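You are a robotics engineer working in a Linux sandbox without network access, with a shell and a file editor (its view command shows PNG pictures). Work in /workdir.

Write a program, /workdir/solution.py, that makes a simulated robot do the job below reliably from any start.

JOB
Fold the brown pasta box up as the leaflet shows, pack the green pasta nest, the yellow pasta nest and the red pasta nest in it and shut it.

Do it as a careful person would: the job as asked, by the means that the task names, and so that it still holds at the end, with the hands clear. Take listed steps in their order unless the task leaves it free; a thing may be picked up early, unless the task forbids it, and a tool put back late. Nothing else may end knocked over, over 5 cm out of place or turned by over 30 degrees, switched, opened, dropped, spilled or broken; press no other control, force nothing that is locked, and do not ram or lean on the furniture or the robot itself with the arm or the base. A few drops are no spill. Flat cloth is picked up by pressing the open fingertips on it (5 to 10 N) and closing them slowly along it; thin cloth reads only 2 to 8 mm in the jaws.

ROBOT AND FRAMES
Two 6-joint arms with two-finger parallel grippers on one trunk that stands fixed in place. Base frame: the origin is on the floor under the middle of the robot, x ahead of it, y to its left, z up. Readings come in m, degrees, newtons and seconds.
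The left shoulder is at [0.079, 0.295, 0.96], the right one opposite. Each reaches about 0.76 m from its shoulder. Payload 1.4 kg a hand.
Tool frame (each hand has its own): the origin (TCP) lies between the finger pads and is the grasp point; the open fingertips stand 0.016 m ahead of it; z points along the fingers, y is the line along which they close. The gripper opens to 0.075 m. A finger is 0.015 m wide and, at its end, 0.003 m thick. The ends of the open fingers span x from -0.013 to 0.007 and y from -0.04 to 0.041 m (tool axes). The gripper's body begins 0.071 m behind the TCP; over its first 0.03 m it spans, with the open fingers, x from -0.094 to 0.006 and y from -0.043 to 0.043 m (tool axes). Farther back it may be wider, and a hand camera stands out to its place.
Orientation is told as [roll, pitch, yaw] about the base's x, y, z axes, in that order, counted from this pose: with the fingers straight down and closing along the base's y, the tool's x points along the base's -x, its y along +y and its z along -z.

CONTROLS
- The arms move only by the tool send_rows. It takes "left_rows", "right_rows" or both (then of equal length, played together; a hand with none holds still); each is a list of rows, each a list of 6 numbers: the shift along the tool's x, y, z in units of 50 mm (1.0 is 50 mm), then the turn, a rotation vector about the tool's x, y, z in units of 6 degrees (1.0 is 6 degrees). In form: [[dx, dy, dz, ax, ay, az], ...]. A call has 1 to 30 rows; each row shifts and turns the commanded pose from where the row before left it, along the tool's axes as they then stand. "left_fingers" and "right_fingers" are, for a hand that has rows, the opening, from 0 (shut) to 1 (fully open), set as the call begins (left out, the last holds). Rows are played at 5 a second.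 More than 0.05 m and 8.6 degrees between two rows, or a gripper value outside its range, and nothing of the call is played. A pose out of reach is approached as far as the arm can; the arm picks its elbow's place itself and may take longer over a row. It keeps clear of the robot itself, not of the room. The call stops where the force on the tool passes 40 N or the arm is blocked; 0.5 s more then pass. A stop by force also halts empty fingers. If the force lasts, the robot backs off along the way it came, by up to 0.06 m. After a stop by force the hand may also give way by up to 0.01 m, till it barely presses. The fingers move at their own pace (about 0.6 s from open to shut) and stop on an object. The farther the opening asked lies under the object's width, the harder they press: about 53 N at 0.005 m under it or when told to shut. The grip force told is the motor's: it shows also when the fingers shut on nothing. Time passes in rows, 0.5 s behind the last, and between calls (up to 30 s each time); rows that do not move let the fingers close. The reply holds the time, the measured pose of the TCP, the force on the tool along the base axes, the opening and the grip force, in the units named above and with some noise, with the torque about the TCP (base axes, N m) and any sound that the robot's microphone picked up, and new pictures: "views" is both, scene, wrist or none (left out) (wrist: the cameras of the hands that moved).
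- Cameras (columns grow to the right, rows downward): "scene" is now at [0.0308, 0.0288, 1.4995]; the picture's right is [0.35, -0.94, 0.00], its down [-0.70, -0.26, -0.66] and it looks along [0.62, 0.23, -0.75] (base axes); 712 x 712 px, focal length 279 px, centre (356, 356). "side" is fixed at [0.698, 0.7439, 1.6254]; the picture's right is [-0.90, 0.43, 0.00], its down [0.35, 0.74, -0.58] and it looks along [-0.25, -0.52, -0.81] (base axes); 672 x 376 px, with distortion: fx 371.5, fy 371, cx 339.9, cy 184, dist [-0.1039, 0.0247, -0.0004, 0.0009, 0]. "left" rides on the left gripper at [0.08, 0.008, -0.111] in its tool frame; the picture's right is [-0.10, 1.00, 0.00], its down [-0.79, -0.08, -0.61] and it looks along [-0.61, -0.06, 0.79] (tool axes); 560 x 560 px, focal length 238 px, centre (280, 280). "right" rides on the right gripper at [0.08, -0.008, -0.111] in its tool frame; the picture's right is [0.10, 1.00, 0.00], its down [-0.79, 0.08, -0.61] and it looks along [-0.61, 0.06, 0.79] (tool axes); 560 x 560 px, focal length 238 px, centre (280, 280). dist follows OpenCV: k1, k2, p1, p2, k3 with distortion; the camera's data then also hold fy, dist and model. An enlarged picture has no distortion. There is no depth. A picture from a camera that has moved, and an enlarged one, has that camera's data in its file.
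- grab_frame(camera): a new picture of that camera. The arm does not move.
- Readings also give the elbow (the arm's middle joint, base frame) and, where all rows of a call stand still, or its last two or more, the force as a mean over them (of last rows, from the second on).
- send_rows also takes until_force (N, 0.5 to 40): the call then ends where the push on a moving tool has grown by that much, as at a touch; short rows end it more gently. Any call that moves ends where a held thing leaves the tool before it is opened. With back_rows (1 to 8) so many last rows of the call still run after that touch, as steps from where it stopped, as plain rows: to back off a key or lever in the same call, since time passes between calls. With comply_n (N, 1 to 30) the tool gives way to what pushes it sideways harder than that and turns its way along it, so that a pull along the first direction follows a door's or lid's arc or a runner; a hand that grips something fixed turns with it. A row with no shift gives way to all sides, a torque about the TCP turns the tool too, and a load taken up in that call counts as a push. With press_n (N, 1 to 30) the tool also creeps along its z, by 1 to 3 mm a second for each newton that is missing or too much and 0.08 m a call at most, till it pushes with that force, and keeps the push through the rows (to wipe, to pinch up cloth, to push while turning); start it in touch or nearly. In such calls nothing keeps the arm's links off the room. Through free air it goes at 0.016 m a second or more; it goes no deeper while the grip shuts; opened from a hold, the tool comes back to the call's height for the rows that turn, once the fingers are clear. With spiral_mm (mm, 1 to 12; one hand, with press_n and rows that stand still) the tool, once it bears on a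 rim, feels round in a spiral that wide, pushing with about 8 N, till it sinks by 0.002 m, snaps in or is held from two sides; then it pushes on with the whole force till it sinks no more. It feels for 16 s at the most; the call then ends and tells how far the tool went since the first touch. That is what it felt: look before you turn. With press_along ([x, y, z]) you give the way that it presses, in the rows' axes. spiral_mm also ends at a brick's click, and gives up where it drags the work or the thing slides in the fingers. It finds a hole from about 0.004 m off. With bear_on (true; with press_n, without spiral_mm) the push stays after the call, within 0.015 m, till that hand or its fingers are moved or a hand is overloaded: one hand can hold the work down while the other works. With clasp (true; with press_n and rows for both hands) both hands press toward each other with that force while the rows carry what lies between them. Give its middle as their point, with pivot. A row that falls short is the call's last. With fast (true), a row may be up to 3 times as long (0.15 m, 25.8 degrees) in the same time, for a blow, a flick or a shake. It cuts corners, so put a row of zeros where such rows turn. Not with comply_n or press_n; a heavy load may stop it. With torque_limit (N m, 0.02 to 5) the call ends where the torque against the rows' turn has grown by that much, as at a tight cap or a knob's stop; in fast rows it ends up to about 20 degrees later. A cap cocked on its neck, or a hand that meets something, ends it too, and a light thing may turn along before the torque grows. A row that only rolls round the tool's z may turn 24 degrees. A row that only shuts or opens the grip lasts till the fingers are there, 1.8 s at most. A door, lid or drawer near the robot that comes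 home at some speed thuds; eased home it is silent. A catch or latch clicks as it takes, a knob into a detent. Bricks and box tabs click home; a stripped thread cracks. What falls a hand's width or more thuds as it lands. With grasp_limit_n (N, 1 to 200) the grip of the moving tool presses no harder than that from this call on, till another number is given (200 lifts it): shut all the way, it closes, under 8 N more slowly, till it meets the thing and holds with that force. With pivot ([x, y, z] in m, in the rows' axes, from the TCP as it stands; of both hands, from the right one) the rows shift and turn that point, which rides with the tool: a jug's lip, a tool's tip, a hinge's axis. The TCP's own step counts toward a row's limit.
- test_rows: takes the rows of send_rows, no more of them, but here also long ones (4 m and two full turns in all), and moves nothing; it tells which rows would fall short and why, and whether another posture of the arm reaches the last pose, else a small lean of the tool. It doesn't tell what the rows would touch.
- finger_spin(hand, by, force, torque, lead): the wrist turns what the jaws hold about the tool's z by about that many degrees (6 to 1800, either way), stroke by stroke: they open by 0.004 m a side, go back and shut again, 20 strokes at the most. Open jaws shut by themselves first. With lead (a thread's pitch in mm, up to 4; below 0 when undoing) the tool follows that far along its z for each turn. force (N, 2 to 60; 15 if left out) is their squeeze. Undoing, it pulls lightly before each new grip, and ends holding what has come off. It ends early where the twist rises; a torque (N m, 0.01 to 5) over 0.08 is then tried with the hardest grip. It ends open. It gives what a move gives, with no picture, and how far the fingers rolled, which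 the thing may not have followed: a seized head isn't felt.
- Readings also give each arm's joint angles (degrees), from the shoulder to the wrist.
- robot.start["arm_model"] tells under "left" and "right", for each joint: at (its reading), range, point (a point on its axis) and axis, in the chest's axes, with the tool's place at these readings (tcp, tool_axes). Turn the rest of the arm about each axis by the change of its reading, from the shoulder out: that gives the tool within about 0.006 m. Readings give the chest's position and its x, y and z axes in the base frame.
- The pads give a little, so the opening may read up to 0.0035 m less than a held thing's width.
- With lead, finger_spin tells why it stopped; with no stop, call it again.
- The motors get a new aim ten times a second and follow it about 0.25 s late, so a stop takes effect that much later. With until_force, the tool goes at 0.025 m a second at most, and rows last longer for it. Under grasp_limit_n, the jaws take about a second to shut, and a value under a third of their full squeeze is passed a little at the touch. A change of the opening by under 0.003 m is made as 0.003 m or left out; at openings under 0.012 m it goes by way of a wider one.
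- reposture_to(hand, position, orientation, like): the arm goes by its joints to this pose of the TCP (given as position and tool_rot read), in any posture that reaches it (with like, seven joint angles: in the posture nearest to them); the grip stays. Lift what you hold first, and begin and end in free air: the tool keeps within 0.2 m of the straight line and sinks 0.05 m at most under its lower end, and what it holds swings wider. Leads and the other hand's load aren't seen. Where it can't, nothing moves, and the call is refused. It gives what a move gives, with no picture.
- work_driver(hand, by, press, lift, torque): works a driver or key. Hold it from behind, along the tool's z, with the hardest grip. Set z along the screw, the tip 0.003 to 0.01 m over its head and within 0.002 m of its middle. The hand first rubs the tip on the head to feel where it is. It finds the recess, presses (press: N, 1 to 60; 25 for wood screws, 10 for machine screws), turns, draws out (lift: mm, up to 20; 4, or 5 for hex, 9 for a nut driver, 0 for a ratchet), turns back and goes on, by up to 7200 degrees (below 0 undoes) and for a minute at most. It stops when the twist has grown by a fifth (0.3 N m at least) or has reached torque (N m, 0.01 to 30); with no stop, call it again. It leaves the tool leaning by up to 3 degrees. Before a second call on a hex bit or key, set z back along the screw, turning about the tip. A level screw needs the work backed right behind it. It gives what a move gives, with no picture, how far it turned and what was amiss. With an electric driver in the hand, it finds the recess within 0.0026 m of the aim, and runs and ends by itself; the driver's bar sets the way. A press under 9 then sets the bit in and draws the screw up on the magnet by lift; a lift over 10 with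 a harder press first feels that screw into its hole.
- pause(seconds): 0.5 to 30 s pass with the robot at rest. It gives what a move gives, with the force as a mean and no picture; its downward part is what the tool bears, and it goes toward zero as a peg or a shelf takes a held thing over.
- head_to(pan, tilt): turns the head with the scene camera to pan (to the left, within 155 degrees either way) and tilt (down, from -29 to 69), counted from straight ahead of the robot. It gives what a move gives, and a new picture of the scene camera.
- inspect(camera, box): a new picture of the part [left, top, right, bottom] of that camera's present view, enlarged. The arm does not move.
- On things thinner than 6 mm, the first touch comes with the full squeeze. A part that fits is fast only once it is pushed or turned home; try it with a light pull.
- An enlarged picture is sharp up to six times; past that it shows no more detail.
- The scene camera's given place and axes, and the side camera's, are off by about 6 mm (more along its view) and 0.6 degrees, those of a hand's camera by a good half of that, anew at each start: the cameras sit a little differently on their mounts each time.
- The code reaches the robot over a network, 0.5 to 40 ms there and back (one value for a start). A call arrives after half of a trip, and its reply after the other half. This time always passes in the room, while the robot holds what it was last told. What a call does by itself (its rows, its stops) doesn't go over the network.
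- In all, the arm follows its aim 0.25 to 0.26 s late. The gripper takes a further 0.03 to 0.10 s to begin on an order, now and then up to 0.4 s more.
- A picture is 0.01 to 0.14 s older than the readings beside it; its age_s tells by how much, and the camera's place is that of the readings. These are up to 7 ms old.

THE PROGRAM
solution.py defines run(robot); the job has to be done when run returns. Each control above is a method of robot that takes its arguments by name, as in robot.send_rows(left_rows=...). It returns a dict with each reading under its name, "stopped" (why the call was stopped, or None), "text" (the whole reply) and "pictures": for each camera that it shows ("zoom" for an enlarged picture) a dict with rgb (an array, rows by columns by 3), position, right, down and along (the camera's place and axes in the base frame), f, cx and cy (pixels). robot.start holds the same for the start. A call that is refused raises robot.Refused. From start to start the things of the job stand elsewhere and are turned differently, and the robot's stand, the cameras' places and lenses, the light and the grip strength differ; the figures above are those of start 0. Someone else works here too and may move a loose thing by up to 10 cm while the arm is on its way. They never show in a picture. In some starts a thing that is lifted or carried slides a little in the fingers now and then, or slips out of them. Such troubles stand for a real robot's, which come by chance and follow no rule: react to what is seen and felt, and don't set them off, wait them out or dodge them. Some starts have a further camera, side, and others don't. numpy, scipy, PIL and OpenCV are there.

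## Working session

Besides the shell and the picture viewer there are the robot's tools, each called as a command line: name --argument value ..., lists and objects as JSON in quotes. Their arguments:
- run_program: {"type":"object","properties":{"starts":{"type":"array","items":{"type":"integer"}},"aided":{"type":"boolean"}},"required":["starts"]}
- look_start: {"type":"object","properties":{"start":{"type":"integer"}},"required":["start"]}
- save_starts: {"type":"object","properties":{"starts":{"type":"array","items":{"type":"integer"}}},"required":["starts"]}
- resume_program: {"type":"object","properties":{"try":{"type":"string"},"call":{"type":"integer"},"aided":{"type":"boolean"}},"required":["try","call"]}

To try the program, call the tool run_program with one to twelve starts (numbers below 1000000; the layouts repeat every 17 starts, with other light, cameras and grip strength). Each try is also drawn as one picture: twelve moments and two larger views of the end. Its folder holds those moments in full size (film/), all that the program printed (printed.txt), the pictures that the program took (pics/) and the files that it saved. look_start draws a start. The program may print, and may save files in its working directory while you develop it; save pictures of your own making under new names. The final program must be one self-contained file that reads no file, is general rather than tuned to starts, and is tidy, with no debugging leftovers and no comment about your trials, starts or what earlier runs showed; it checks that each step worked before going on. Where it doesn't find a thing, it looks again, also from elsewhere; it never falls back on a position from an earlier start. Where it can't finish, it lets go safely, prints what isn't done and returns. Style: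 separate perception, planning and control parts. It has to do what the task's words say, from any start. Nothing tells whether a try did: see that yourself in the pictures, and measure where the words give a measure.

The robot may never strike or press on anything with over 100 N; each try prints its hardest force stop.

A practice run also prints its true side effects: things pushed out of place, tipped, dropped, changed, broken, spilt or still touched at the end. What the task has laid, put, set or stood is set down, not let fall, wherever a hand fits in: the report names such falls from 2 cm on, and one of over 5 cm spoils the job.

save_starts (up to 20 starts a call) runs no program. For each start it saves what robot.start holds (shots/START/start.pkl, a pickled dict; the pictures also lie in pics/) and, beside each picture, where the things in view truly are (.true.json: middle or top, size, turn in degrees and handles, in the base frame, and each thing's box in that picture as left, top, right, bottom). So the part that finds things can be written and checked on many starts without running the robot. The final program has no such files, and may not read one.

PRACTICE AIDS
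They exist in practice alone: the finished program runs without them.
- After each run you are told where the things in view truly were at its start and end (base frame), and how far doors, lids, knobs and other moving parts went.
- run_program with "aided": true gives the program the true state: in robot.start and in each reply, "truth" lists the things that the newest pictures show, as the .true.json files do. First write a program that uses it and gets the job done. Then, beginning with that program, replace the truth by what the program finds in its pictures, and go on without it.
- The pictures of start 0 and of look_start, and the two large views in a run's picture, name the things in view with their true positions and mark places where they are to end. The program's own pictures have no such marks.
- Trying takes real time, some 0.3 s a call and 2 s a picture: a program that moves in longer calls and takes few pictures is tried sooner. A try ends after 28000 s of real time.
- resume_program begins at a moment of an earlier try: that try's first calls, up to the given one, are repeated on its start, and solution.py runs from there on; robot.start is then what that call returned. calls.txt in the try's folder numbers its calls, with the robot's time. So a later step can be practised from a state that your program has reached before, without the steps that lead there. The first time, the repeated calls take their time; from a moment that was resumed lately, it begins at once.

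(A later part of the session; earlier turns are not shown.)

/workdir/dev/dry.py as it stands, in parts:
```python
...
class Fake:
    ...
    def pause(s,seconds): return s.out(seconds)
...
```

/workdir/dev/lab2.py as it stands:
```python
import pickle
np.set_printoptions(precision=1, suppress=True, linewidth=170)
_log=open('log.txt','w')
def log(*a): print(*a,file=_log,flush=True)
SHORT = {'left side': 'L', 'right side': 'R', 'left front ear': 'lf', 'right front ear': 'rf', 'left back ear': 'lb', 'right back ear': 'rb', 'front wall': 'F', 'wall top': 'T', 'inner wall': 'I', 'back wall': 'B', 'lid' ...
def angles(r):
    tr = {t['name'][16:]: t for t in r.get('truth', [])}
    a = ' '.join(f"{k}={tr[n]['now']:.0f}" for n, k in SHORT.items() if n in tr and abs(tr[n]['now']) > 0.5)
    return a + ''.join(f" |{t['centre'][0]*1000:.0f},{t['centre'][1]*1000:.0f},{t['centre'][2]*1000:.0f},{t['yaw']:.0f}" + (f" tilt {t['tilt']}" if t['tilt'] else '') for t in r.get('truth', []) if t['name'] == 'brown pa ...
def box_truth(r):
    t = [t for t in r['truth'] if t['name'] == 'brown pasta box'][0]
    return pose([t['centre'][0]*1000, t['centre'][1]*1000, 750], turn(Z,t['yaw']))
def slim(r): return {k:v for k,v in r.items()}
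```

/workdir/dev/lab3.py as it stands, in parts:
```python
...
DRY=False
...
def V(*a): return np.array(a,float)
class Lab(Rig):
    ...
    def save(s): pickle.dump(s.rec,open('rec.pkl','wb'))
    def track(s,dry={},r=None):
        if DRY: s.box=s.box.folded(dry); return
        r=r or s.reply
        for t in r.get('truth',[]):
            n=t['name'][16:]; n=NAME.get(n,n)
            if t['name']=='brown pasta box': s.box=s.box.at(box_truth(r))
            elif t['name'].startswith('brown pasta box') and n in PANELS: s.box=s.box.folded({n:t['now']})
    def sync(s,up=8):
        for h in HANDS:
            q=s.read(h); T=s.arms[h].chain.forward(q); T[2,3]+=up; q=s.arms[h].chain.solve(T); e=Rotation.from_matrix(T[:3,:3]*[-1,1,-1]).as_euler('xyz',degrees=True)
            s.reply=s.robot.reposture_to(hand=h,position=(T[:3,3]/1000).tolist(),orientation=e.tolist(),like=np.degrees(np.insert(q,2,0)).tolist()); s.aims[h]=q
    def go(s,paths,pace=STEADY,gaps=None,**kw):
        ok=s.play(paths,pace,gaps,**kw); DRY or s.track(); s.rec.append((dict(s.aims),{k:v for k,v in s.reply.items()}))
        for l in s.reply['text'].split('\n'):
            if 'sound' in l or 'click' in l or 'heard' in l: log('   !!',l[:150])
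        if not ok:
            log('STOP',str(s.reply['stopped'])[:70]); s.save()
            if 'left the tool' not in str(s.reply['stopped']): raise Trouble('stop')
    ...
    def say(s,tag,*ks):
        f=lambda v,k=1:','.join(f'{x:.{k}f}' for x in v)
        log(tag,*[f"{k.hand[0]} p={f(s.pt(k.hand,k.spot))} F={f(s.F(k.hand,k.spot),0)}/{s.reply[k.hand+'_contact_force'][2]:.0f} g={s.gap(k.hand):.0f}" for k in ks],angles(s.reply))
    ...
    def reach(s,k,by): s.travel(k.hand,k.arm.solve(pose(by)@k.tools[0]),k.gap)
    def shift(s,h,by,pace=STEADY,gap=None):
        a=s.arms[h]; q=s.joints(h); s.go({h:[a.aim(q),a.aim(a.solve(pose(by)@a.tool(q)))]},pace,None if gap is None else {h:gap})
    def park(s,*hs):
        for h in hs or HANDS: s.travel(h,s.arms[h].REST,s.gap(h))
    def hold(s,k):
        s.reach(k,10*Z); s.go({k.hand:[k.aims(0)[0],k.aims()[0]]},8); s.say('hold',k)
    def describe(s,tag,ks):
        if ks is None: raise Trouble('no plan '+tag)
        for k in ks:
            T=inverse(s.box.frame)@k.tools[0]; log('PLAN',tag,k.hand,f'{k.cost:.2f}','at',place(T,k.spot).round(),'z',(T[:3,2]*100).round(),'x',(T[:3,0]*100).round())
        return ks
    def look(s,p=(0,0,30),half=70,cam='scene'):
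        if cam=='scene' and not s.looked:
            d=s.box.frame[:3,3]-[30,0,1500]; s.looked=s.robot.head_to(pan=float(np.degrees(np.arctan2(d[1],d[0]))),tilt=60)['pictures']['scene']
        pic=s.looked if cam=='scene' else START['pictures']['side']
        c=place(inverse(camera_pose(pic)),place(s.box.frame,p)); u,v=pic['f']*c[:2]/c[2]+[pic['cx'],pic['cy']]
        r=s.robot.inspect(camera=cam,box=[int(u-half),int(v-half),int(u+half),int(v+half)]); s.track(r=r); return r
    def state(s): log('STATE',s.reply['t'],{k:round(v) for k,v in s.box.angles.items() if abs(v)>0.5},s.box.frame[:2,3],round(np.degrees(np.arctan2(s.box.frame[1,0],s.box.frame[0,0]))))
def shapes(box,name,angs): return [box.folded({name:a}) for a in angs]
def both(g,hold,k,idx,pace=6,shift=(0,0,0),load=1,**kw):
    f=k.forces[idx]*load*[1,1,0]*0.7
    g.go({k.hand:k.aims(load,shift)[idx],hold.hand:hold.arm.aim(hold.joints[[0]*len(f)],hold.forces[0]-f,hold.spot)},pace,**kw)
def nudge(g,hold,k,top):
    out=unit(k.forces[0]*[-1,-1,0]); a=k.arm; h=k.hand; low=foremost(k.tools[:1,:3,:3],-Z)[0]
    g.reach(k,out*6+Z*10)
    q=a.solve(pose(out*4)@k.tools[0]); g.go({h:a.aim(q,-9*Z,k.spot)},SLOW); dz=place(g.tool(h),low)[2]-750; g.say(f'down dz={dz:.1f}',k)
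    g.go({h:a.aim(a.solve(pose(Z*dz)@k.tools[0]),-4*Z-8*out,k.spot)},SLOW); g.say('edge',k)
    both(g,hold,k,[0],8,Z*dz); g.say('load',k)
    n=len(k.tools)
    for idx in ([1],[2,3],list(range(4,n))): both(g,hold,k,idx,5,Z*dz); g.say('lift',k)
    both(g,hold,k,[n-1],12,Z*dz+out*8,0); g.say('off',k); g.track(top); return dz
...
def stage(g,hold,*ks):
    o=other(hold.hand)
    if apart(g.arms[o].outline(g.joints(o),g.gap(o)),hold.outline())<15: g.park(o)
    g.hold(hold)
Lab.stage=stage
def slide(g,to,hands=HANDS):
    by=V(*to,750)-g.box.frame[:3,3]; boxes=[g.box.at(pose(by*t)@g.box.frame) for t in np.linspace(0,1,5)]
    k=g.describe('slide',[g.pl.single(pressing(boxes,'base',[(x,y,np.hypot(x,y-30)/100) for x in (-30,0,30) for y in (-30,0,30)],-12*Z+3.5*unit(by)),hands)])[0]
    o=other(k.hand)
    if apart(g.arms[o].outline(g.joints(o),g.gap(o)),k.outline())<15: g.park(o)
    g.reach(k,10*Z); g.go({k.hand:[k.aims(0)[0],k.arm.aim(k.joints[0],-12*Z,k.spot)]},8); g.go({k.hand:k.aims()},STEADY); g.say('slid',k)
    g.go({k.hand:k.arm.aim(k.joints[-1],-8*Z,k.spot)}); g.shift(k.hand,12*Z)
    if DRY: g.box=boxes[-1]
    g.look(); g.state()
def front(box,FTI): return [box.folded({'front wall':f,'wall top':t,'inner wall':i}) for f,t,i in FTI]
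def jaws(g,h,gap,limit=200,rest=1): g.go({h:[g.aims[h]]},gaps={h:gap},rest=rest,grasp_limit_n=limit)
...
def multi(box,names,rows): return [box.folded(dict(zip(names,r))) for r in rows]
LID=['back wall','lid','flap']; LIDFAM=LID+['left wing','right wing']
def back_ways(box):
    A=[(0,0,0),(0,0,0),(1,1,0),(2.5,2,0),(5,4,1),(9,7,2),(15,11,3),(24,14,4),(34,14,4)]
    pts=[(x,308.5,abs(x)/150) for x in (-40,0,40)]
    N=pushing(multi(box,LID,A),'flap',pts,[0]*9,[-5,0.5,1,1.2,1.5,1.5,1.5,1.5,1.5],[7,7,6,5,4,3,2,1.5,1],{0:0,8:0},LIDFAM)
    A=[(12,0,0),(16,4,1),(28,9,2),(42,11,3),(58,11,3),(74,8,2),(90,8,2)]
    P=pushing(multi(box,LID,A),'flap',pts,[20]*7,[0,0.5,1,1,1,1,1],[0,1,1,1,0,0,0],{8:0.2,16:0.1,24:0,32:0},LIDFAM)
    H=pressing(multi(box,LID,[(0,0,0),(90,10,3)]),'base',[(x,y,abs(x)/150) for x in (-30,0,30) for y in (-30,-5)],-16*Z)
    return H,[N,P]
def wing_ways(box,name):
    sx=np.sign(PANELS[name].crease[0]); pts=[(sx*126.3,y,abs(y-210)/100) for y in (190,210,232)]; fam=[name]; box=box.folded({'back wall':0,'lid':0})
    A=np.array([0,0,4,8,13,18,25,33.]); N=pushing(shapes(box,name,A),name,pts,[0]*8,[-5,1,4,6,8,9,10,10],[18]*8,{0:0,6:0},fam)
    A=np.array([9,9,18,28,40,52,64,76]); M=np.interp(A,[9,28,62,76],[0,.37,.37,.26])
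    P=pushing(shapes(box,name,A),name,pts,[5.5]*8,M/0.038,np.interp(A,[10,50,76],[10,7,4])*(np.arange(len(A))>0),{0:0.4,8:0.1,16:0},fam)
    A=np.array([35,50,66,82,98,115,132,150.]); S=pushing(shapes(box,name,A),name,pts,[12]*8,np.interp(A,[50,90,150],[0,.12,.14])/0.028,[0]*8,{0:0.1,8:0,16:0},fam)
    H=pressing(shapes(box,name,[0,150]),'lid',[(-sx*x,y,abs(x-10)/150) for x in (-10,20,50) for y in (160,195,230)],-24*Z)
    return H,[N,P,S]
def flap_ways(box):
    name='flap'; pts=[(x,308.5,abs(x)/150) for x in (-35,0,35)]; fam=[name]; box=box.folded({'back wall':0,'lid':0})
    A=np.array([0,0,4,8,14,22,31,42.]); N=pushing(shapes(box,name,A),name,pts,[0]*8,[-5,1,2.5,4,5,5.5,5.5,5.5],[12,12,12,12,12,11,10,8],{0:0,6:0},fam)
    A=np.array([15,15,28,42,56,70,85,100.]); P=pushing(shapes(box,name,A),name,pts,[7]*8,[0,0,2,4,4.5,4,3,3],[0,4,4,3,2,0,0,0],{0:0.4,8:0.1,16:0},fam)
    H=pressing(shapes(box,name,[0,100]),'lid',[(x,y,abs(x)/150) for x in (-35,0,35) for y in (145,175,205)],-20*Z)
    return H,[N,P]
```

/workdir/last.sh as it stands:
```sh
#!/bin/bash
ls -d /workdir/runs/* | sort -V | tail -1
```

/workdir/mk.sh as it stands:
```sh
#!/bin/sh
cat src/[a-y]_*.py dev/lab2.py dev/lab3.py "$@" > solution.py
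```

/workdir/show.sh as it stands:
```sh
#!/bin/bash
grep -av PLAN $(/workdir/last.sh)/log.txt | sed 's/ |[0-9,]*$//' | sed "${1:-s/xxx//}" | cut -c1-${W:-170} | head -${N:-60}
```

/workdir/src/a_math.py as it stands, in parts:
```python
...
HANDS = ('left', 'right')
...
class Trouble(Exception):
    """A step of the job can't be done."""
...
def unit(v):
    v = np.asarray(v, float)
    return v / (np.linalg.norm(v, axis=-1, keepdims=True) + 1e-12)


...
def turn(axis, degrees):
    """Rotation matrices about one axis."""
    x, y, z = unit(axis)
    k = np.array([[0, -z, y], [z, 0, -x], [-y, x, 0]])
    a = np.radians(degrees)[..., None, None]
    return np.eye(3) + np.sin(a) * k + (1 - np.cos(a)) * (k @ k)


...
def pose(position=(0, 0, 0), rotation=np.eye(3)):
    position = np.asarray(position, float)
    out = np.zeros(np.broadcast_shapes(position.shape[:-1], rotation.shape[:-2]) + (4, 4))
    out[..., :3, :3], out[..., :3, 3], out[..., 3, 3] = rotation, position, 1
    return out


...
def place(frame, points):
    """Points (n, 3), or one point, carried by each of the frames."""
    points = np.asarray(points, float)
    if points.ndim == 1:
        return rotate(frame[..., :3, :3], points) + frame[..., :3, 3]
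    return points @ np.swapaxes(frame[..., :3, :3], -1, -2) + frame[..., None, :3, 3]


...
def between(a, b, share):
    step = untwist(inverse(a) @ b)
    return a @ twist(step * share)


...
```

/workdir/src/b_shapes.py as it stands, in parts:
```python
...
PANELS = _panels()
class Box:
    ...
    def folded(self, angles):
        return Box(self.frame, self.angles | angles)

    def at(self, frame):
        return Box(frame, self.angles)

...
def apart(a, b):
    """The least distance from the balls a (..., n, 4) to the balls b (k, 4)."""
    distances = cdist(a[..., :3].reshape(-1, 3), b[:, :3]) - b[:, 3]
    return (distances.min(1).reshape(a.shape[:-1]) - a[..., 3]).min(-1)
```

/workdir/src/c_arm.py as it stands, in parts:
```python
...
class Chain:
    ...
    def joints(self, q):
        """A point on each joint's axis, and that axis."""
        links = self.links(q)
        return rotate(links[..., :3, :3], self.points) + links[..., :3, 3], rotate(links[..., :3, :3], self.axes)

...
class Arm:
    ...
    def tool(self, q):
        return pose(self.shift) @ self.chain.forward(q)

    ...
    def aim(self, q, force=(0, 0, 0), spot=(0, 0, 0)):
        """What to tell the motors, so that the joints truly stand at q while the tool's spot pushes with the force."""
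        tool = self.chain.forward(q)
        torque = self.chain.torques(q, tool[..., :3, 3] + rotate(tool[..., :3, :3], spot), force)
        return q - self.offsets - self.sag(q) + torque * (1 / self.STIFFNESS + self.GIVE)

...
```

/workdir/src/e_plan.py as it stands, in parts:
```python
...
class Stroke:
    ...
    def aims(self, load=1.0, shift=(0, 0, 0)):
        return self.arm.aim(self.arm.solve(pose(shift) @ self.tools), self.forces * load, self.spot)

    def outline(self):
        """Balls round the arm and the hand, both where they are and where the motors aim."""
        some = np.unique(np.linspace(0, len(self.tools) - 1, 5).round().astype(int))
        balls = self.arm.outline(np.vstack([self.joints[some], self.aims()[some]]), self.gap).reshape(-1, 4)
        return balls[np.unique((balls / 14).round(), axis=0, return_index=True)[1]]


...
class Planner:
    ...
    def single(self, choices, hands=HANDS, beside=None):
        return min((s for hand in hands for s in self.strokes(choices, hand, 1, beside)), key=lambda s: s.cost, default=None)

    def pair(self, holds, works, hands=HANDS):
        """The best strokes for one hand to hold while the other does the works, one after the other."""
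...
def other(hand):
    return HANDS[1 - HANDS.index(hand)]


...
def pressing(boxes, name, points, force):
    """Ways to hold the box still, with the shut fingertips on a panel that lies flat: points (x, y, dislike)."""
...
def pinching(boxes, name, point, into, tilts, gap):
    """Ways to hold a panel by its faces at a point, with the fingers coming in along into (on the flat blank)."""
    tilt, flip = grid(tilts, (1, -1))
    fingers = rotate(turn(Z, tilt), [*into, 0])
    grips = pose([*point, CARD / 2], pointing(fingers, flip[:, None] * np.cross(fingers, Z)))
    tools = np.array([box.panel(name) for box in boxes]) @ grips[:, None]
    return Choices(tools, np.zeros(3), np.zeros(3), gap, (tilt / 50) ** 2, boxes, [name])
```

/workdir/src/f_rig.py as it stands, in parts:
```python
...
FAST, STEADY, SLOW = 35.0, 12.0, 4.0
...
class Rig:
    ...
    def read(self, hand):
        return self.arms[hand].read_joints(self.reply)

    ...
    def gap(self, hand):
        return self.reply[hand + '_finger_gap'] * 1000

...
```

View /workdir/runs/029_start9/pics/301_zoom.png

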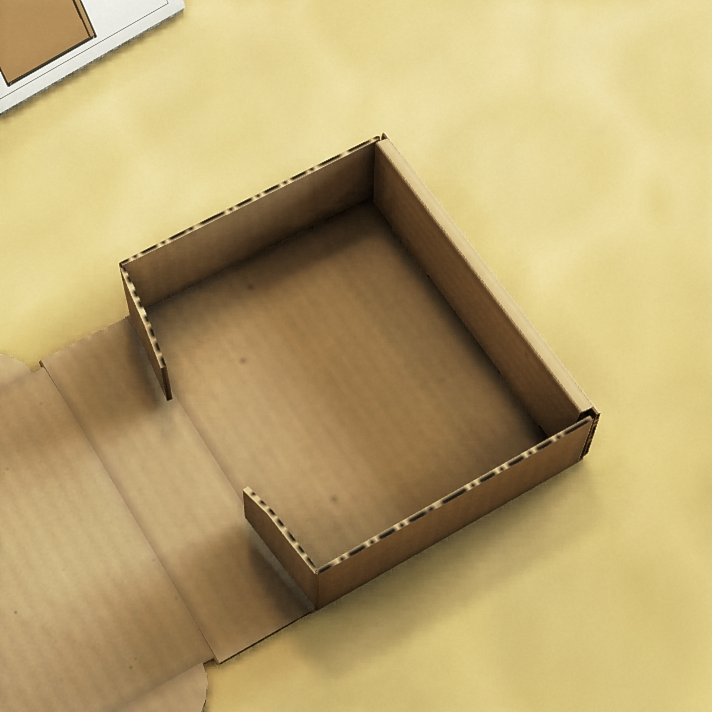

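```bash
cd /workdir && python3 - <<'E'
s=open('dev/lab3.py').read()
s=s.replace("s.reach(k,10*Z); s.go({k.hand:[k.aims(0)[0],k.aims()[0]]},8); s.say('hold',k)","s.reach(k,10*Z); s.go({k.hand:[*k.aims(0),k.aims()[-1]]},8); s.say('hold',k)")
s=s.replace("hold.joints[[0]*len(f)]","hold.joints[[-1]*len(f)]")
a=s.index("def slide("); b=s.index("def front(")
s=s[:a]+'''def slide(g,to,hands=HANDS,press=8):
    by=V(*to,750)-g.box.frame[:3,3]; boxes=[g.box.at(pose(by*t)@g.box.frame) for t in np.linspace(0,1,5)]
    k=g.describe('slide',[g.pl.single(pressing(boxes,'base',[(x,y,np.hypot(x,y-30)/100) for x in (-30,0,30) for y in (-30,0,30)],-press*Z+0.55*(press+.5)*unit(by)),hands)])[0]
    o=other(k.hand)
    if apart(g.arms[o].outline(g.joints(o),g.gap(o)),k.outline())<15: g.park(o)
    g.reach(k,10*Z); g.go({k.hand:[k.aims(0)[0],k.arm.aim(k.joints[0],-press*Z,k.spot)]},8); g.say('on',k); g.go({k.hand:k.aims()},STEADY); g.say('slid',k)
    left=(k.points[-1]-place(g.tool(k.hand),k.spot))*[1,1,0]; log('left',left)
    if np.linalg.norm(left)>5: g.go({k.hand:k.aims(1,left)[-1]},STEADY); g.say('slid',k)
    g.go({k.hand:k.arm.aim(g.joints(k.hand),-press*Z/2,k.spot)}); g.shift(k.hand,14*Z)
    if DRY: g.box=boxes[-1]
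    g.look(); g.state()
'''+s[b:]
s=s.replace('''def wing_ways(box,name):
    sx''','''def lid_hold(box,name,top,pts,force):
    flat=box.folded({'back wall':0,'lid':0}); return pressing([box,flat,flat.folded({name:top})],'lid',pts,-force*Z)
def wing_ways(box,name):
    now=box; sx''')
s=s.replace("H=pressing(shapes(box,name,[0,150]),'lid',[(-sx*x,y,abs(x-10)/150) for x in (-10,20,50) for y in (160,195,230)],-24*Z)","H=lid_hold(now,name,150,[(-sx*x,y,abs(x-10)/150) for x in (-10,20,50) for y in (160,195,230)],24)")
s=s.replace("def flap_ways(box):\n    name","def flap_ways(box):\n    now=box; name")
s=s.replace("H=pressing(shapes(box,name,[0,100]),'lid',[(x,y,abs(x)/150) for x in (-35,0,35) for y in (145,175,205)],-20*Z)","H=lid_hold(now,name,100,[(x,y,abs(x)/150) for x in (-35,0,35) for y in (145,175,205)],20)")
s+='''def back(g):
    hold,k1,k2=g.describe('back',g.pl.pair(*back_ways(g.box))); out=g.box.frame[:3,1]
    g.stage(hold); dz=nudge(g,hold,k1,{'back wall':12})
    g.reach(k2,out*12); g.say('ready',k2)
    for idx in ([0,1],[2,3],[4,5],[6]): both(g,hold,k2,idx,10,Z*dz); g.say('raise',k2)
    both(g,hold,k2,[5,4,3,2],16,Z*dz+out*8,0); g.say('rest',k2); g.track({'back wall':45})
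    B=g.box.angles['back wall']; k=g.describe('lay',[g.pl.single(pressing(multi(g.box,LID,[(b,0,0) for b in np.linspace(B,0,5)]),'lid',[(x,y,abs(x)/100) for x in (-30,0,30) for y in (190,220)],-3*Z),[k2.hand],hold.outline())])[0]
    g.reach(k,12*Z); g.go({k.hand:k.aims()},STEADY); g.say('laid',k); g.reply=g.robot.pause(seconds=2); g.go({k.hand:k.aims(0)[::-1]},STEADY); g.track({'back wall':12}); g.say('rest',k)
    g.shift(hold.hand,12*Z); g.look((0,130,0),90); g.state()
def wing(g,name):
    hold,k1,k2,k3=g.describe(name,g.pl.pair(*wing_ways(g.box,name))); out=unit(k1.forces[0]*[-1,-1,0]); up={n:g.box.angles[n] for n in LID[:2]}
    g.stage(hold); g.box=g.box.folded({'back wall':0,'lid':0}); fr=g.box.frame
    dz=nudge(g,hold,k1,{name:9})
    if g.box.angles[name]<5: raise Trouble('not cracked')
    g.reach(k2,out*7+Z*(dz+3)); g.go({k2.hand:k2.aims(0,Z*dz+out*5)[0]},SLOW); g.say('ready',k2)
    for idx in ([0,1],[2,3,4],[5,6,7]): both(g,hold,k2,idx,6,Z*dz); g.say('break',k2)
    both(g,hold,k2,[5,4],14,Z*dz+out*12,0); g.track({name:42})
    g.reach(k3,out*7); both(g,hold,k3,list(range(8)),10,Z*dz); g.say('set',k3)
    g.reply=g.robot.pause(seconds=4); g.say('wait',k3)
    both(g,hold,k3,[6,5,4,3,2,1],14,Z*dz,0); g.say('rest',k3); g.track({name:88}); g.shift(k3.hand,60*Z,FAST); g.go({hold.hand:hold.aims(0,12*Z)[::-1]}); g.track(up); g.look((0,130,0),90); g.state()
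def flap(g):
    hold,k1,k2=g.describe('flap',g.pl.pair(*flap_ways(g.box))); out=g.box.frame[:3,1]; up={n:g.box.angles[n] for n in LID[:2]}
    g.stage(hold); g.box=g.box.folded({'back wall':0,'lid':0})
    dz=nudge(g,hold,k1,{'flap':15})
    g.reach(k2,out*7+Z*(dz+3)); g.go({k2.hand:k2.aims(0,Z*dz+out*5)[0]},SLOW); g.say('ready',k2)
    for idx in ([0,1],[2,3,4],[5,6,7]): both(g,hold,k2,idx,6,Z*dz); g.say('break',k2)
    both(g,hold,k2,[6,5,4,3],14,Z*dz+out*12,0); g.say('rest',k2); g.track({'flap':50}); g.shift(k2.hand,60*Z,FAST); g.go({hold.hand:hold.aims(0,12*Z)[::-1]}); g.track(up); g.look((0,130,0),90); g.state()
TRAY={'left side':89,'right side':89,'left front ear':90,'right front ear':90,'left back ear':84,'right back ear':82,'front wall':90,'wall top':78,'inner wall':102}
'''
open('dev/lab3.py','w').write(s)
E
cat > dev/e13.py <<'E'
def run(robot):
    g=Lab(robot,TRAY); g.box=g.box.at(pose((402,99,750),turn(Z,46))); g.sync()
    try:
        C=pressing([g.box],'base',[(0,-73,0)],-25*Z); C.tools[...,2,3]+=50; C.touched=list(PANELS)
        k=g.describe('top',[g.pl.single(C)])[0]
        g.reach(k,10*Z)
        for l in (0.2,0.5,1): g.go({k.hand:k.aims(l)},SLOW,rest=2); g.say('top',k)
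        g.shift(k.hand,20*Z); g.say('off',k)
        slide(g,(500,20))
        back(g)
    except Trouble as e: log('TROUBLE',e)
    g.look((0,130,0),90); g.state(); g.save()
E
./mk.sh dev/e13.py && python3 dev/dry.py rest; grep -a "PLAN\|TROUBLE\|ROUTE" /tmp/log.txt | cut -c1-150
```

```text
last: STATE 79.89999999999999 {'front wall': 90, 'wall top': 78, 'inner wall': 102, 'back wall': 12, 'righ
dry t 79.89999999999999
PLAN top left 0.01 at [  0. -73.  53.] z [  -6.   -6. -100.] x [100.  -2.  -6.]
PLAN slide left 0.01 at [-0. 30.  3.] z [  -6.   -6. -100.] x [100.  -2.  -6.]
PLAN back right 0.10 at [ -0. -30.   3.] z [ 21.  20. -96.] x [  0. -98. -21.]
PLAN back left 0.00 at [ -0. 308.  -0.] z [   0.    0. -100.] x [-100.   -0.    0.]
PLAN back left 0.15 at [  0. 296.  30.] z [  0. -41. -91.] x [-87. -46.  20.]
PLAN lay left 0.01 at [ -0. 156.  82.] z [  -6.   -6. -100.] x [-69.  72.  -0.]
```

resume_program --try "runs/029_start9" --call 252 --aided true

```text
start 9: the program ran to its end; ended at 581 s after 39 calls; force stops 0; side effects: none; picture: runs/030_start9/film.png
truly, at the start (base frame, m): brown pasta box middle [0.392, 0.069, 0.751], turned 45.0 degrees; green pasta nest middle [0.655, -0.325, 0.771], turned 47.0 degrees; brown pasta box inside top [0.391, 0.07, 0.753], turned 45.0 degrees; yellow pasta nest middle [0.589, -0.264, 0.771], turned 97.0 degrees; red pasta nest middle [0.523, -0.202, 0.771], turned 147.0 degrees; brown pasta box left back ear middle [0.24, 0.058, 0.751], turned to 0.0 degrees (shut 90.0, open 0.0); brown pasta box left side middle [0.31, -0.013, 0.751], turned to 0.0 degrees (shut 90.0, open 0.0); brown pasta box back wall middle [0.321, 0.14, 0.751], turned to -0.0 degrees (shut 90.0, open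 0.0); brown pasta box left lid wing middle [0.177, 0.135, 0.751], turned to 0.0 degrees (shut 90.0, open 0.0); brown pasta box lid middle [0.253, 0.208, 0.751], turned to 0.0 degrees (shut 90.0, open 0.0); brown pasta box left front ear middle [0.383, -0.085, 0.751], turned to -0.0 degrees (shut 90.0, open 0.0); brown pasta box front wall middle [0.464, -0.002, 0.751], turned to -0.0 degrees (shut 90.0, open 0.0); pasta board middle [0.589, -0.264, 0.754], turned 47.0 degrees; brown pasta box right back ear middle [0.403, 0.221, 0.751], turned to 0.0 degrees (shut 90.0, open 0.0); brown pasta box wall top middle [0.483, -0.022, 0.751], turned to -0.0 degrees (shut 90.0, open 0.0); brown pasta box lid flap middle [0.189, 0.272, 0.751], turned to 0.0 degrees (shut 90.0, open 0.0)
truly, at the end (base frame, m): brown pasta box middle [0.441, 0.071, 0.752], turned 46.0 degrees; green pasta nest middle [0.655, -0.325, 0.771], turned 47.0 degrees; brown pasta box inside top [0.44, 0.072, 0.753], turned 46.0 degrees; yellow pasta nest middle [0.589, -0.264, 0.771], turned 97.0 degrees; red pasta nest middle [0.523, -0.202, 0.771], turned 147.0 degrees; brown pasta box lid middle [0.299, 0.206, 0.752], turned to -0.0 degrees (shut 90.0, open 0.0); brown pasta box inner wall middle [0.492, 0.023, 0.776], turned to 86.9 degrees (shut 90.0, open 0.0); brown pasta box front wall middle [0.497, 0.018, 0.776], turned to 89.4 degrees (shut 90.0, open 0.0); brown pasta box wall top middle [0.494, 0.02, 0.799], turned to 92.2 degrees (shut 90.0, open 0.0); brown pasta box left front ear middle [0.451, -0.025, 0.776], turned to 89.6 degrees (shut 90.0, open 0.0); brown pasta box back wall middle [0.368, 0.14, 0.752], turned to 0.0 degrees (shut 90.0, open 0.0); brown pasta box left side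 middle [0.378, 0.004, 0.776], turned to 89.4 degrees (shut 90.0, open 0.0); brown pasta box right side middle [0.504, 0.137, 0.776], turned to 89.4 degrees (shut 90.0, open 0.0); brown pasta box lid flap middle [0.233, 0.269, 0.752], turned to 1.0 degrees (shut 90.0, open 0.0); brown pasta box left lid wing middle [0.224, 0.132, 0.752], turned to 0.0 degrees (shut 90.0, open 0.0); brown pasta box right lid wing middle [0.369, 0.284, 0.752], turned to 1.4 degrees (shut 90.0, open 0.0)
truly, parts that move: brown pasta box left back ear turns from 90 (shut) to 0 (open) degrees: 0 at the start, 0 to 84.5 on the way, 84.3 at the end; brown pasta box left side turns from 90 (shut) to 0 (open) degrees: 0 at the start, 0 to 90 on the way, 89.4 at the end; brown pasta box back wall turns from 90 (shut) to 0 (open) degrees: -0 at the start, -0.1 to -0 on the way, 0 at the end; brown pasta box left lid wing turns from 90 (shut) to 0 (open) degrees: 0 at the start, 0 to 0 on the way, 0 at the end; brown pasta box lid turns from 90 (shut) to 0 (open) degrees: 0 at the start, 0 to 2.4 on the way, -0 at the end; brown pasta box left front ear turns from 90 (shut) to 0 (open) degrees: -0 at the start, -0 to 89.9 on the way, 89.6 at the end; brown pasta box front wall turns from 90 (shut) to 0 (open) degrees: -0 at the start, -0 to 89.8 on the way, 89.4 at the end; brown pasta box right back ear turns from 90 (shut) to 0 (open) degrees: 0 at the start, 0 to 82.3 on the way, 82.2 at the end
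```

```bash
cd /workdir && ./show.sh 's/L=.*rb=8.//'; grep -a PLAN runs/030_start9/log.txt | cut -c1-130
```

```text
   !! heard: click, click
top l p=-0.5,-69.7,50.2 F=-0,0,-3/6 g=0  F=90 T=81 I=98
top l p=-0.2,-69.7,51.0 F=-0,1,-11/15 g=0  F=90 T=83 I=96
top l p=1.4,-66.4,46.2 F=-2,2,-20/27 g=0  F=90 T=92 I=87
off l p=2.2,-65.3,63.2 F=-1,-0,3/-2 g=0  F=89 T=92 I=87
on l p=-1.2,33.1,0.8 F=-0,0,-6/9 g=0  F=89 T=92 I=87
slid l p=3.3,-46.2,1.1 F=0,-3,-6/7 g=0  F=89 T=92 I=87
left [ 1.9 -0.4  0. ]
STATE 528.1 {'front wall': 89, 'wall top': 92, 'inner wall': 87, 'right side': 90, 'right front ear': 90, 'right back ear': 82, 'left side': 90, 'left front ear': 90, 'le
hold r p=-2.8,-29.9,-0.8 F=-1,0,-13/18 g=0  F=89 T=92 I=87
down dz=-1.3 l p=40.9,316.7,-1.4 F=-1,-1,-7/8 g=0  F=89 T=92 I=87
edge l p=43.2,309.8,-1.8 F=-1,-9,-4/2 g=0  F=89 T=92 I=87
load l p=43.8,309.8,-1.4 F=-2,-8,-7/-1 g=0  F=89 T=92 I=87
lift l p=43.5,309.7,-1.5 F=-1,-8,-0/-1 g=0  F=89 T=92 I=87
lift l p=43.9,309.3,14.8 F=-1,-6,-0/-4 g=0  F=89 T=92 I=87 D=2
lift l p=42.8,233.4,165.1 F=-0,0,-1/-1 g=0  F=89 T=92 I=87 P=1
off l p=41.1,244.4,165.2 F=-0,0,-1/2 g=0  F=89 T=92 I=87 P=1
ready l p=41.9,306.5,31.0 F=0,0,1/3 g=0  F=89 T=92 I=87 P=1 rw=1
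raise l p=41.1,286.2,56.9 F=1,1,3/-2 g=0  F=89 T=92 I=87 P=1 rw=1
raise l p=41.8,213.4,161.3 F=-1,-2,-2/-2 g=0  F=89 T=92 I=87 rw=1
raise l p=40.0,111.1,211.4 F=-1,-1,-2/-1 g=0  F=89 T=92 I=87 rw=1
raise l p=39.0,53.4,213.7 F=-0,-2,-3/-0 g=0  F=89 T=92 I=87
rest l p=40.7,266.3,116.7 F=-2,-3,-4/2 g=0  F=89 T=92 I=87 P=1
laid l p=-0.9,194.8,3.0 F=-1,-0,-4/2 g=0 L=89 R=89 lf=90 F=89 T=92 I=87 P=1 rw=1
rest l p=0.0,191.4,4.2 F=-1,-0,-3/-0 g=0 L=89 R=89 lf=90 F=89 T=92 I=87 P=1 rw=1
STATE 581.4 {'front wall': 89, 'wall top': 92, 'inner wall': 87, 'flap': 1, 'right side': 89, 'right front ear': 90, 'right back ear': 82, 'right wing': 1, 'left side': 8
STATE 581.4 {'front wall': 89, 'wall top': 92, 'inner wall': 87, 'flap': 1, 'right side': 89, 'right front ear': 90, 'right back ear': 82, 'right wing': 1, 'left side': 8
PLAN top left 0.01 at [  0. -73.  53.] z [  -6.   -6. -100.] x [100.  -2.  -6.]
PLAN slide left 0.01 at [-0. 30.  3.] z [  -6.   -6. -100.] x [100.  -2.  -6.]
PLAN back right 0.10 at [ -0. -30.   3.] z [ 28.  -8. -96.] x [-92.  26. -29.]
PLAN back left 0.42 at [ 40. 308.  -0.] z [   0.    0. -100.] x [-87. -50.   0.]
PLAN back left 0.51 at [ 40. 296.  30.] z [-21. -40. -89.] x [-85. -38.  37.]
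PLAN lay left 0.01 at [  0. 190.   3.] z [  -6.   -6. -100.] x [-100.    2.    6.]
```

```bash
cd /workdir && python3 -c "
import pickle
rec=pickle.load(open('runs/030_start9/rec.pkl','rb'))
for a,r in rec[10:22]:
    tr={t['name'][16:]:t for t in r['truth']}
    print(r['t'],r['left_position'],r['left_contact_force'],{k:(tr[k].get('now'),tr[k]['centre'][2]) for k in ('','back wall','lid','lid flap') if k in tr})
"; cat runs/030_start9/calls.txt | sed -n '252,290p' | tr '\n' ';'; ls runs/030_start9/film
```

```text
535.1 [0.1714, 0.436, 1.0592] [0.0, 0.6, 1.7] {'': (None, 0.883), 'lid': (-0.0, 0.751), 'lid flap': (-0.0, 0.751)}
540.5 [0.1708, 0.4354, 1.0587] [1.6, -0.1, 1.4] {'': (None, 0.771), 'back wall': (0.0, 0.752), 'lid': (-0.0, 0.751)}
542.3 [0.1708, 0.4354, 1.0586] [1.6, 0.2, 0.5] {'': (None, 0.771), 'back wall': (0.0, 0.751), 'lid': (0.0, 0.751)}
544.8 [0.2416, 0.32, 0.7769] [-0.3, 0.2, 2.2] {'': (None, 0.771), 'lid': (-0.0, 0.751), 'lid flap': (-0.0, 0.751)}
546.1 [0.24, 0.3206, 0.7657] [-2.9, 1.1, 7.6] {'': (None, 0.771), 'lid': (-0.0, 0.751), 'lid flap': (-0.0, 0.751)}
548.3 [0.2492, 0.317, 0.7654] [-2.8, 7.0, 1.6] {'': (None, 0.771), 'lid': (-0.0, 0.751), 'lid flap': (-0.0, 0.751)}
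549.4 [0.249, 0.3173, 0.7656] [-3.0, 2.2, -0.8] {'': (None, 0.771), 'lid': (0.0, 0.752), 'lid flap': (-0.0, 0.752)}
550.1 [0.2492, 0.3171, 0.7659] [-5.7, 3.9, -0.8] {'': (None, 0.771), 'lid': (0.1, 0.752), 'lid flap': (-0.0, 0.752)}
551.5 [0.2491, 0.3169, 0.782] [-2.7, 2.8, -3.6] {'': (None, 0.771), 'lid': (2.4, 0.759), 'lid flap': (-0.0, 0.766)}
559.1 [0.3003, 0.2682, 0.9307] [-3.4, -0.1, -1.3] {'': (None, 0.771), 'back wall': (-0.0, 0.751), 'lid': (0.0, 0.752), 'lid flap': (1.0, 0.752)}
560.1 [0.291, 0.2746, 0.931] [4.0, -0.6, 1.6] {'': (None, 0.771), 'back wall': (-0.0, 0.751), 'lid': (0.0, 0.752), 'lid flap': (1.0, 0.752)}
561.6 [0.2497, 0.3166, 0.7957] [0.6, -0.8, 2.6] {'': (None, 0.771), 'back wall': (-0.0, 0.751), 'lid flap': (1.0, 0.752)}
252 506.2 s inspect;253 507.0 s reposture_to;254 507.7 s reposture_to;255 513.3 s send_rows;256 515.3 s send_rows;257 516.8 s send_rows;258 518.8 s send_rows;259 520.3 s send_rows;260 522.0 s send_rows;261 523.1 s send_rows;262 526.2 s send_rows;263 527.2 s send_rows;264 528.1 s send_rows;265 529.2 s head_to;266 529.2 s inspect;267 535.1 s send_rows;268 540.5 s send_rows;269 542.3 s send_rows;270 544.8 s send_rows;271 546.1 s send_rows;272 548.3 s send_rows;273 549.4 s send_rows;274 550.1 s send_rows;275 551.5 s send_rows;276 558.0 s send_rows;277 559.1 s send_rows;278 560.1 s send_rows;279 561.6 s send_rows;280 563.2 s send_rows;281 566.3 s send_rows;282 569.0 s send_rows;283 570.8 s send_rows;284 574.3 s send_rows;285 575.9 s send_rows;286 576.9 s send_rows;287 579.4 s pause;288 580.1 s send_rows;289 581.4 s send_rows;290 581.5 s inspect;00_480s.png
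01_480s.png
02_506s.png
03_506s.png
04_506s.png
05_529s.png
06_529s.png
07_558s.png
08_558s.png
09_558s.png
10_581s.png
11_581s.png
```

View /workdir/runs/030_start9/film.png

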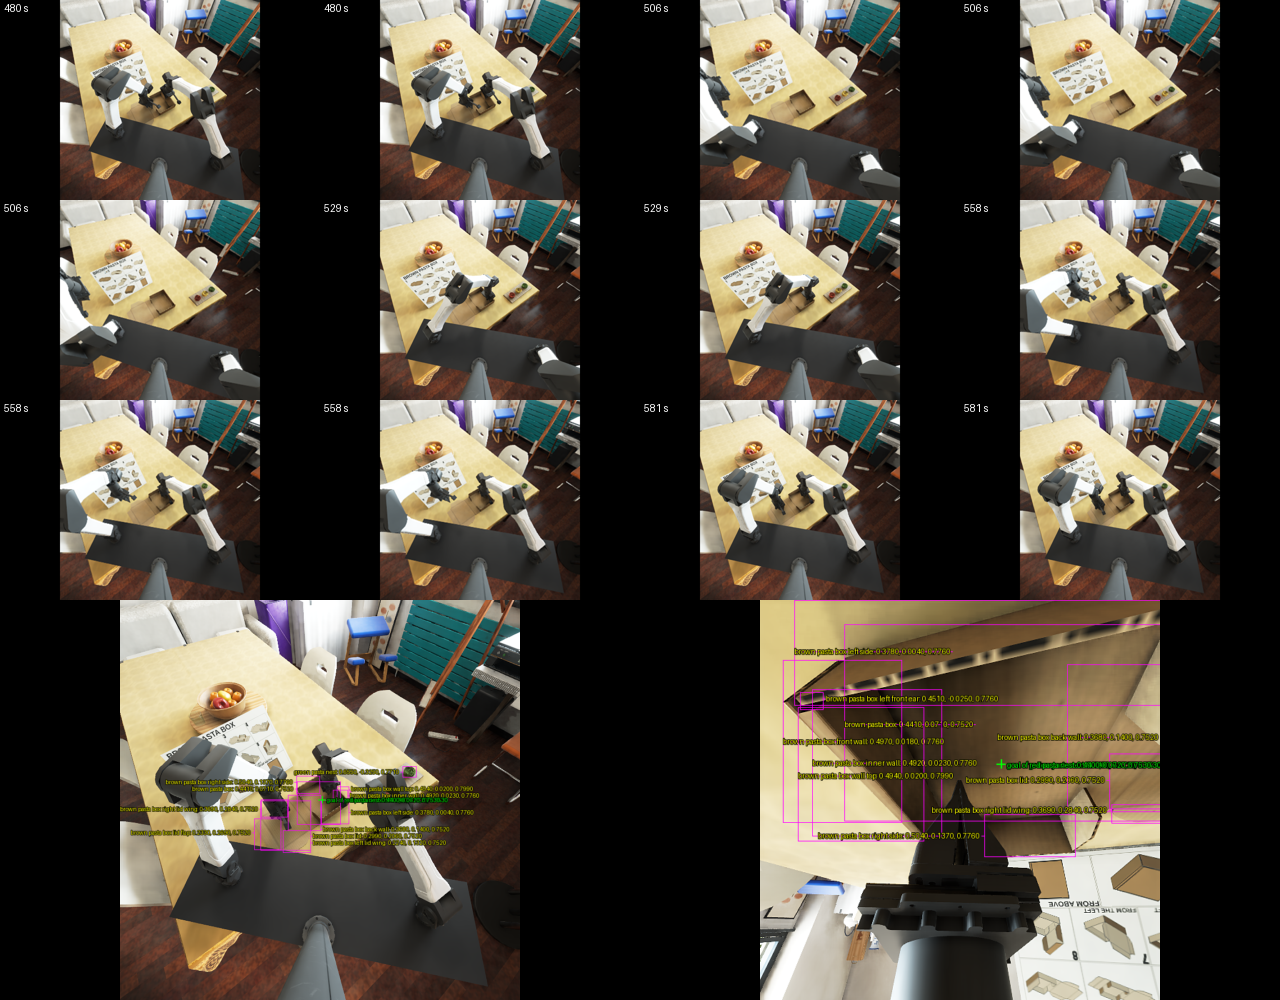

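```bash
cd /workdir && grep -a -B1 -A2 "slid" runs/02[2-3]*/log.txt | sed 's/L=.*rb=[0-9]*//' | cut -c1-200 | head -30
```

```text
runs/023_start9/log.txt-STATE 175.0 {'right side': 79, 'right front ear': -1, 'right back ear': -1, 'left side': 73, 'left front ear': 82, 'left back ear': -1} [394.  68.] 45
runs/023_start9/log.txt:PLAN slide left 0.01 at [-0. 30.  3.] z [  -6.   -6. -100.] x [100.  -0.  -6.]
runs/023_start9/log.txt:slid l p=10.3,89.9,1.0 F=-3,9,0/10 g=0 -1 |364,110,751,44
runs/023_start9/log.txt-STATE 189.2 {'right side': 79, 'right front ear': -1, 'right back ear': -1, 'left side': 73, 'left front ear': 82, 'left back ear': -1} [359. 113.] 44
runs/023_start9/log.txt-PLAN right front ear right 0.29 at [-45.   0.   3.] z [ 47.  13. -87.] x [-40. -85. -34.]
--
runs/023_start9/log.txt-STATE 275.9 {'right side': 75, 'right front ear': 80, 'right back ear': 83, 'left side': 73, 'left front ear': 82, 'left back ear': -1} [360. 114.] 44
runs/023_start9/log.txt:PLAN slide left 0.01 at [ 0. 30.  3.] z [  -6.   -6. -100.] x [100.   2.  -6.]
runs/023_start9/log.txt:slid l p=17.3,-5.1,1.5 F=6,-11,-21/18 g=0  |401,100,751,46
runs/023_start9/log.txt-STATE 294.0 {'right side': 75, 'right front ear': 80, 'right back ear': 82, 'left side': 73, 'left front ear': 81, 'left back ear': -1} [402.  99.] 46
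runs/023_start9/log.txt-PLAN left back ear right 0.11 at [ -45. -110.    3.] z [   8.   -2. -100.] x [-96.  27.  -9.]
```

```bash
cd /workdir && python3 - <<'E'
s=open('dev/lab3.py').read()
s=s.replace("[-5,0.5,1,1.2,1.5,1.5,1.5,1.5,1.5],[7,7,6,5,4,3,2,1.5,1]","[-5,0.5,1,1.2,1.5,1.5,1.5,1.5,1.5],[9,9,9,8,7,7,7,7,7]")
s=s.replace("(15,11,3),(24,14,4),(34,14,4)]","(13,11,3),(18,14,4),(24,14,4)]")
s=s.replace("for idx in ([1],[2,3],list(range(4,n))): both","for idx in ([1],[2,3],[4,5],list(range(6,n))): both")
s+='''def lug(g,to,yaw,name='front wall',hands=HANDS):
    goal=pose((*to,750),turn(Z,yaw)); boxes=[g.box.at(between(g.box.frame,goal,t)) for t in np.linspace(0,1,5)]; p=PANELS[name]
    C=pinching(boxes,name,(p.crease+p.outward*38)[:2],-p.outward[:2],range(-45,46,9),32)
    if name=='front wall': C.tools[...,:3,3]+=3.3*np.array([b.frame[:3,1] for b in boxes]); C.touched+=['inner wall','wall top']
    k=g.describe('lug',[g.pl.single(C,hands)])[0]; o=other(k.hand)
    if apart(g.arms[o].outline(g.joints(o),g.gap(o)),k.outline())<15: g.park(o)
    g.reach(k,-35*k.tools[0,:3,2]); g.go({k.hand:k.aims()[0]}); jaws(g,k.hand,0,12,5); g.say('grip',k)
    g.go({k.hand:k.aims()},STEADY); g.say('moved',k); jaws(g,k.hand,32,rest=2)
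    if DRY: g.box=boxes[-1]
    g.shift(k.hand,-40*k.tools[-1,:3,2]); g.look(); g.state()
TRAY|={'wall top':92,'inner wall':87}
'''
open('dev/lab3.py','w').write(s)
E
cat > dev/e14.py <<'E'
def run(robot):
    g=Lab(robot,TRAY); g.box=g.box.at(pose((441,71,750),turn(Z,46))); g.sync()
    try:
        lug(g,(500,20),45)
        back(g)
    except Trouble as e: log('TROUBLE',e)
    g.save()
E
./mk.sh dev/e14.py && python3 dev/dry.py rest; grep -a "PLAN\|TROUBLE\|ROUTE" /tmp/log.txt | cut -c1-150
```

```text
last: STATE 62.70000000000002 {'front wall': 90, 'wall top': 92, 'inner wall': 87, 'back wall': 12, 'right
dry t 62.70000000000002
PLAN lug right 0.29 at [  0. -73.  39.] z [ 45.   0. -89.] x [-89.   0. -45.]
PLAN back right 0.10 at [ -0. -30.   3.] z [ 21.  21. -96.] x [  2. -98. -21.]
PLAN back left 0.00 at [ -0. 308.  -0.] z [   0.    0. -100.] x [-100.   -0.    0.]
PLAN back left 0.15 at [  0. 296.  30.] z [ -0. -41. -91.] x [-87. -46.  20.]
PLAN lay left 0.01 at [ -0. 156.  82.] z [   6.   -6. -100.] x [-70.  70.  -9.]
```

resume_program --try "runs/030_start9" --call 266 --aided true

```text
start 9: the program ran to its end; ended at 597 s after 34 calls; force stops 0; side effects: pasta box lid is still touched; picture: runs/031_start9/film.png
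truly, at the start (base frame, m): brown pasta box middle [0.392, 0.069, 0.751], turned 45.0 degrees; green pasta nest middle [0.655, -0.325, 0.771], turned 47.0 degrees; brown pasta box inside top [0.391, 0.07, 0.753], turned 45.0 degrees; yellow pasta nest middle [0.589, -0.264, 0.771], turned 97.0 degrees; red pasta nest middle [0.523, -0.202, 0.771], turned 147.0 degrees; brown pasta box left back ear middle [0.24, 0.058, 0.751], turned to 0.0 degrees (shut 90.0, open 0.0); brown pasta box left side middle [0.31, -0.013, 0.751], turned to 0.0 degrees (shut 90.0, open 0.0); brown pasta box back wall middle [0.321, 0.14, 0.751], turned to -0.0 degrees (shut 90.0, open 0.0); brown pasta box left lid wing middle [0.177, 0.135, 0.751], turned to 0.0 degrees (shut 90.0, open 0.0); brown pasta box lid middle [0.253, 0.208, 0.751], turned to 0.0 degrees (shut 90.0, open 0.0); brown pasta box left front ear middle [0.383, -0.085, 0.751], turned to -0.0 degrees (shut 90.0, open 0.0); brown pasta box front wall middle [0.464, -0.002, 0.751], turned to -0.0 degrees (shut 90.0, open 0.0); pasta board middle [0.589, -0.264, 0.754], turned 47.0 degrees; brown pasta box right back ear middle [0.403, 0.221, 0.751], turned to 0.0 degrees (shut 90.0, open 0.0); brown pasta box wall top middle [0.483, -0.022, 0.751], turned to -0.0 degrees (shut 90.0, open 0.0); brown pasta box lid flap middle [0.189, 0.272, 0.751], turned to 0.0 degrees (shut 90.0, open 0.0)
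truly, at the end (base frame, m): brown pasta box middle [0.503, 0.02, 0.752], turned 45.0 degrees; green pasta nest middle [0.655, -0.325, 0.771], turned 47.0 degrees; brown pasta box inside top [0.501, 0.021, 0.753], turned 45.0 degrees; yellow pasta nest middle [0.589, -0.264, 0.771], turned 97.0 degrees; red pasta nest middle [0.523, -0.202, 0.771], turned 147.0 degrees; brown pasta box lid middle [0.364, 0.159, 0.753], turned to 2.0 degrees (shut 90.0, open 0.0); brown pasta box inner wall middle [0.552, -0.03, 0.776], turned to 87.4 degrees (shut 90.0, open 0.0); brown pasta box front wall middle [0.557, -0.035, 0.776], turned to 89.4 degrees (shut 90.0, open 0.0); brown pasta box wall top middle [0.555, -0.032, 0.799], turned to 91.8 degrees (shut 90.0, open 0.0); brown pasta box back wall middle [0.431, 0.091, 0.752], turned to -0.8 degrees (shut 90.0, open 0.0); brown pasta box left side middle [0.438, -0.045, 0.776], turned to 89.4 degrees (shut 90.0, open 0.0); brown pasta box right side middle [0.568, 0.084, 0.776], turned to 89.4 degrees (shut 90.0, open 0.0); brown pasta box right lid wing middle [0.436, 0.235, 0.753], turned to 0.0 degrees (shut 90.0, open 0.0); brown pasta box lid flap middle [0.3, 0.223, 0.756], turned to 1.1 degrees (shut 90.0, open 0.0); brown pasta box left lid wing middle [0.287, 0.086, 0.753], turned to 0.0 degrees (shut 90.0, open 0.0); brown pasta box left back ear middle [0.403, 0.028, 0.776], turned to 84.2 degrees (shut 90.0, open 0.0)
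truly, parts that move: brown pasta box left back ear turns from 90 (shut) to 0 (open) degrees: 0 at the start, 0 to 84.5 on the way, 84.2 at the end; brown pasta box left side turns from 90 (shut) to 0 (open) degrees: 0 at the start, 0 to 89.5 on the way, 89.4 at the end; brown pasta box back wall turns from 90 (shut) to 0 (open) degrees: -0 at the start, -0.8 to 10.6 on the way, -0.8 at the end; brown pasta box left lid wing turns from 90 (shut) to 0 (open) degrees: 0 at the start, 0 to 0 on the way, 0 at the end; brown pasta box lid turns from 90 (shut) to 0 (open) degrees: 0 at the start, 0 to 32.5 on the way, 2 at the end; brown pasta box left front ear turns from 90 (shut) to 0 (open) degrees: -0 at the start, -0 to -0 on the way, -0 at the end; brown pasta box front wall turns from 90 (shut) to 0 (open) degrees: -0 at the start, -0 to 89.7 on the way, 89.4 at the end; brown pasta box right back ear turns from 90 (shut) to 0 (open) degrees: 0 at the start, 0 to 82.3 on the way, 82.1 at the end
```

```bash
cd /workdir && ./show.sh 's/L=.*I=8.//;s/front wall.*inner wall.: 8.//'
```

```text
grip r p=-0.5,-70.8,40.0 F=-0,0,-0/2 g=10 
moved r p=-1.5,-71.0,41.7 F=1,0,-1/-0 g=10 
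STATE 550.1 {', 'right side': 90, 'right front ear': 90, 'right back ear': 82, 'left side': 89, 'left front ear': 90, 'left back ear': 84} [503.  20.] 45
hold r p=-5.3,-30.2,-2.3 F=0,1,-14/18 g=0 
down dz=-1.9 l p=4.3,314.7,-2.0 F=-1,-0,-8/4 g=0 
edge l p=2.6,310.9,-2.3 F=-1,-9,-5/4 g=0 
load l p=2.2,311.1,-2.3 F=-1,-10,-6/4 g=0 
lift l p=2.8,311.2,-1.1 F=-2,-10,-4/-0 g=0 
lift l p=2.7,309.7,15.1 F=-2,-9,-1/-2 g=0  B=2 D=3 P=1
lift l p=3.0,301.2,56.5 F=-1,-8,1/-3 g=0  B=7 D=9 P=1
lift l p=3.1,256.6,133.2 F=-1,-4,-1/-0 g=0  B=11 D=32 P=3
off l p=-0.8,269.5,132.3 F=1,0,3/-0 g=0  D=7 P=1
ready l p=-0.5,308.4,30.3 F=-0,-1,0/2 g=0  D=7 P=1
raise l p=0.8,284.5,57.5 F=1,2,3/-2 g=0  D=7 P=1
raise l p=0.3,212.3,163.1 F=-0,-1,-3/-1 g=0  D=7 P=1
raise l p=1.5,109.3,210.4 F=-0,0,-1/-1 g=0  D=7
raise l p=-0.1,51.2,211.8 F=0,-0,-1/-2 g=0  D=7
rest l p=-0.3,265.0,112.5 F=1,3,6/1 g=0  D=7 P=1
laid l p=0.8,189.5,2.4 F=-0,0,-3/3 g=0  D=2 P=1
rest l p=-0.2,189.5,2.0 F=0,0,1/-0 g=0  D=2 P=1
STATE 597.3 {', 'back wall': -1, 'lid': 2, 'flap': 1, 'right side': 89, 'right front ear': 90, 'right back ear': 82, 'left side': 89, 'left front ear': 90, 'left back ear
```

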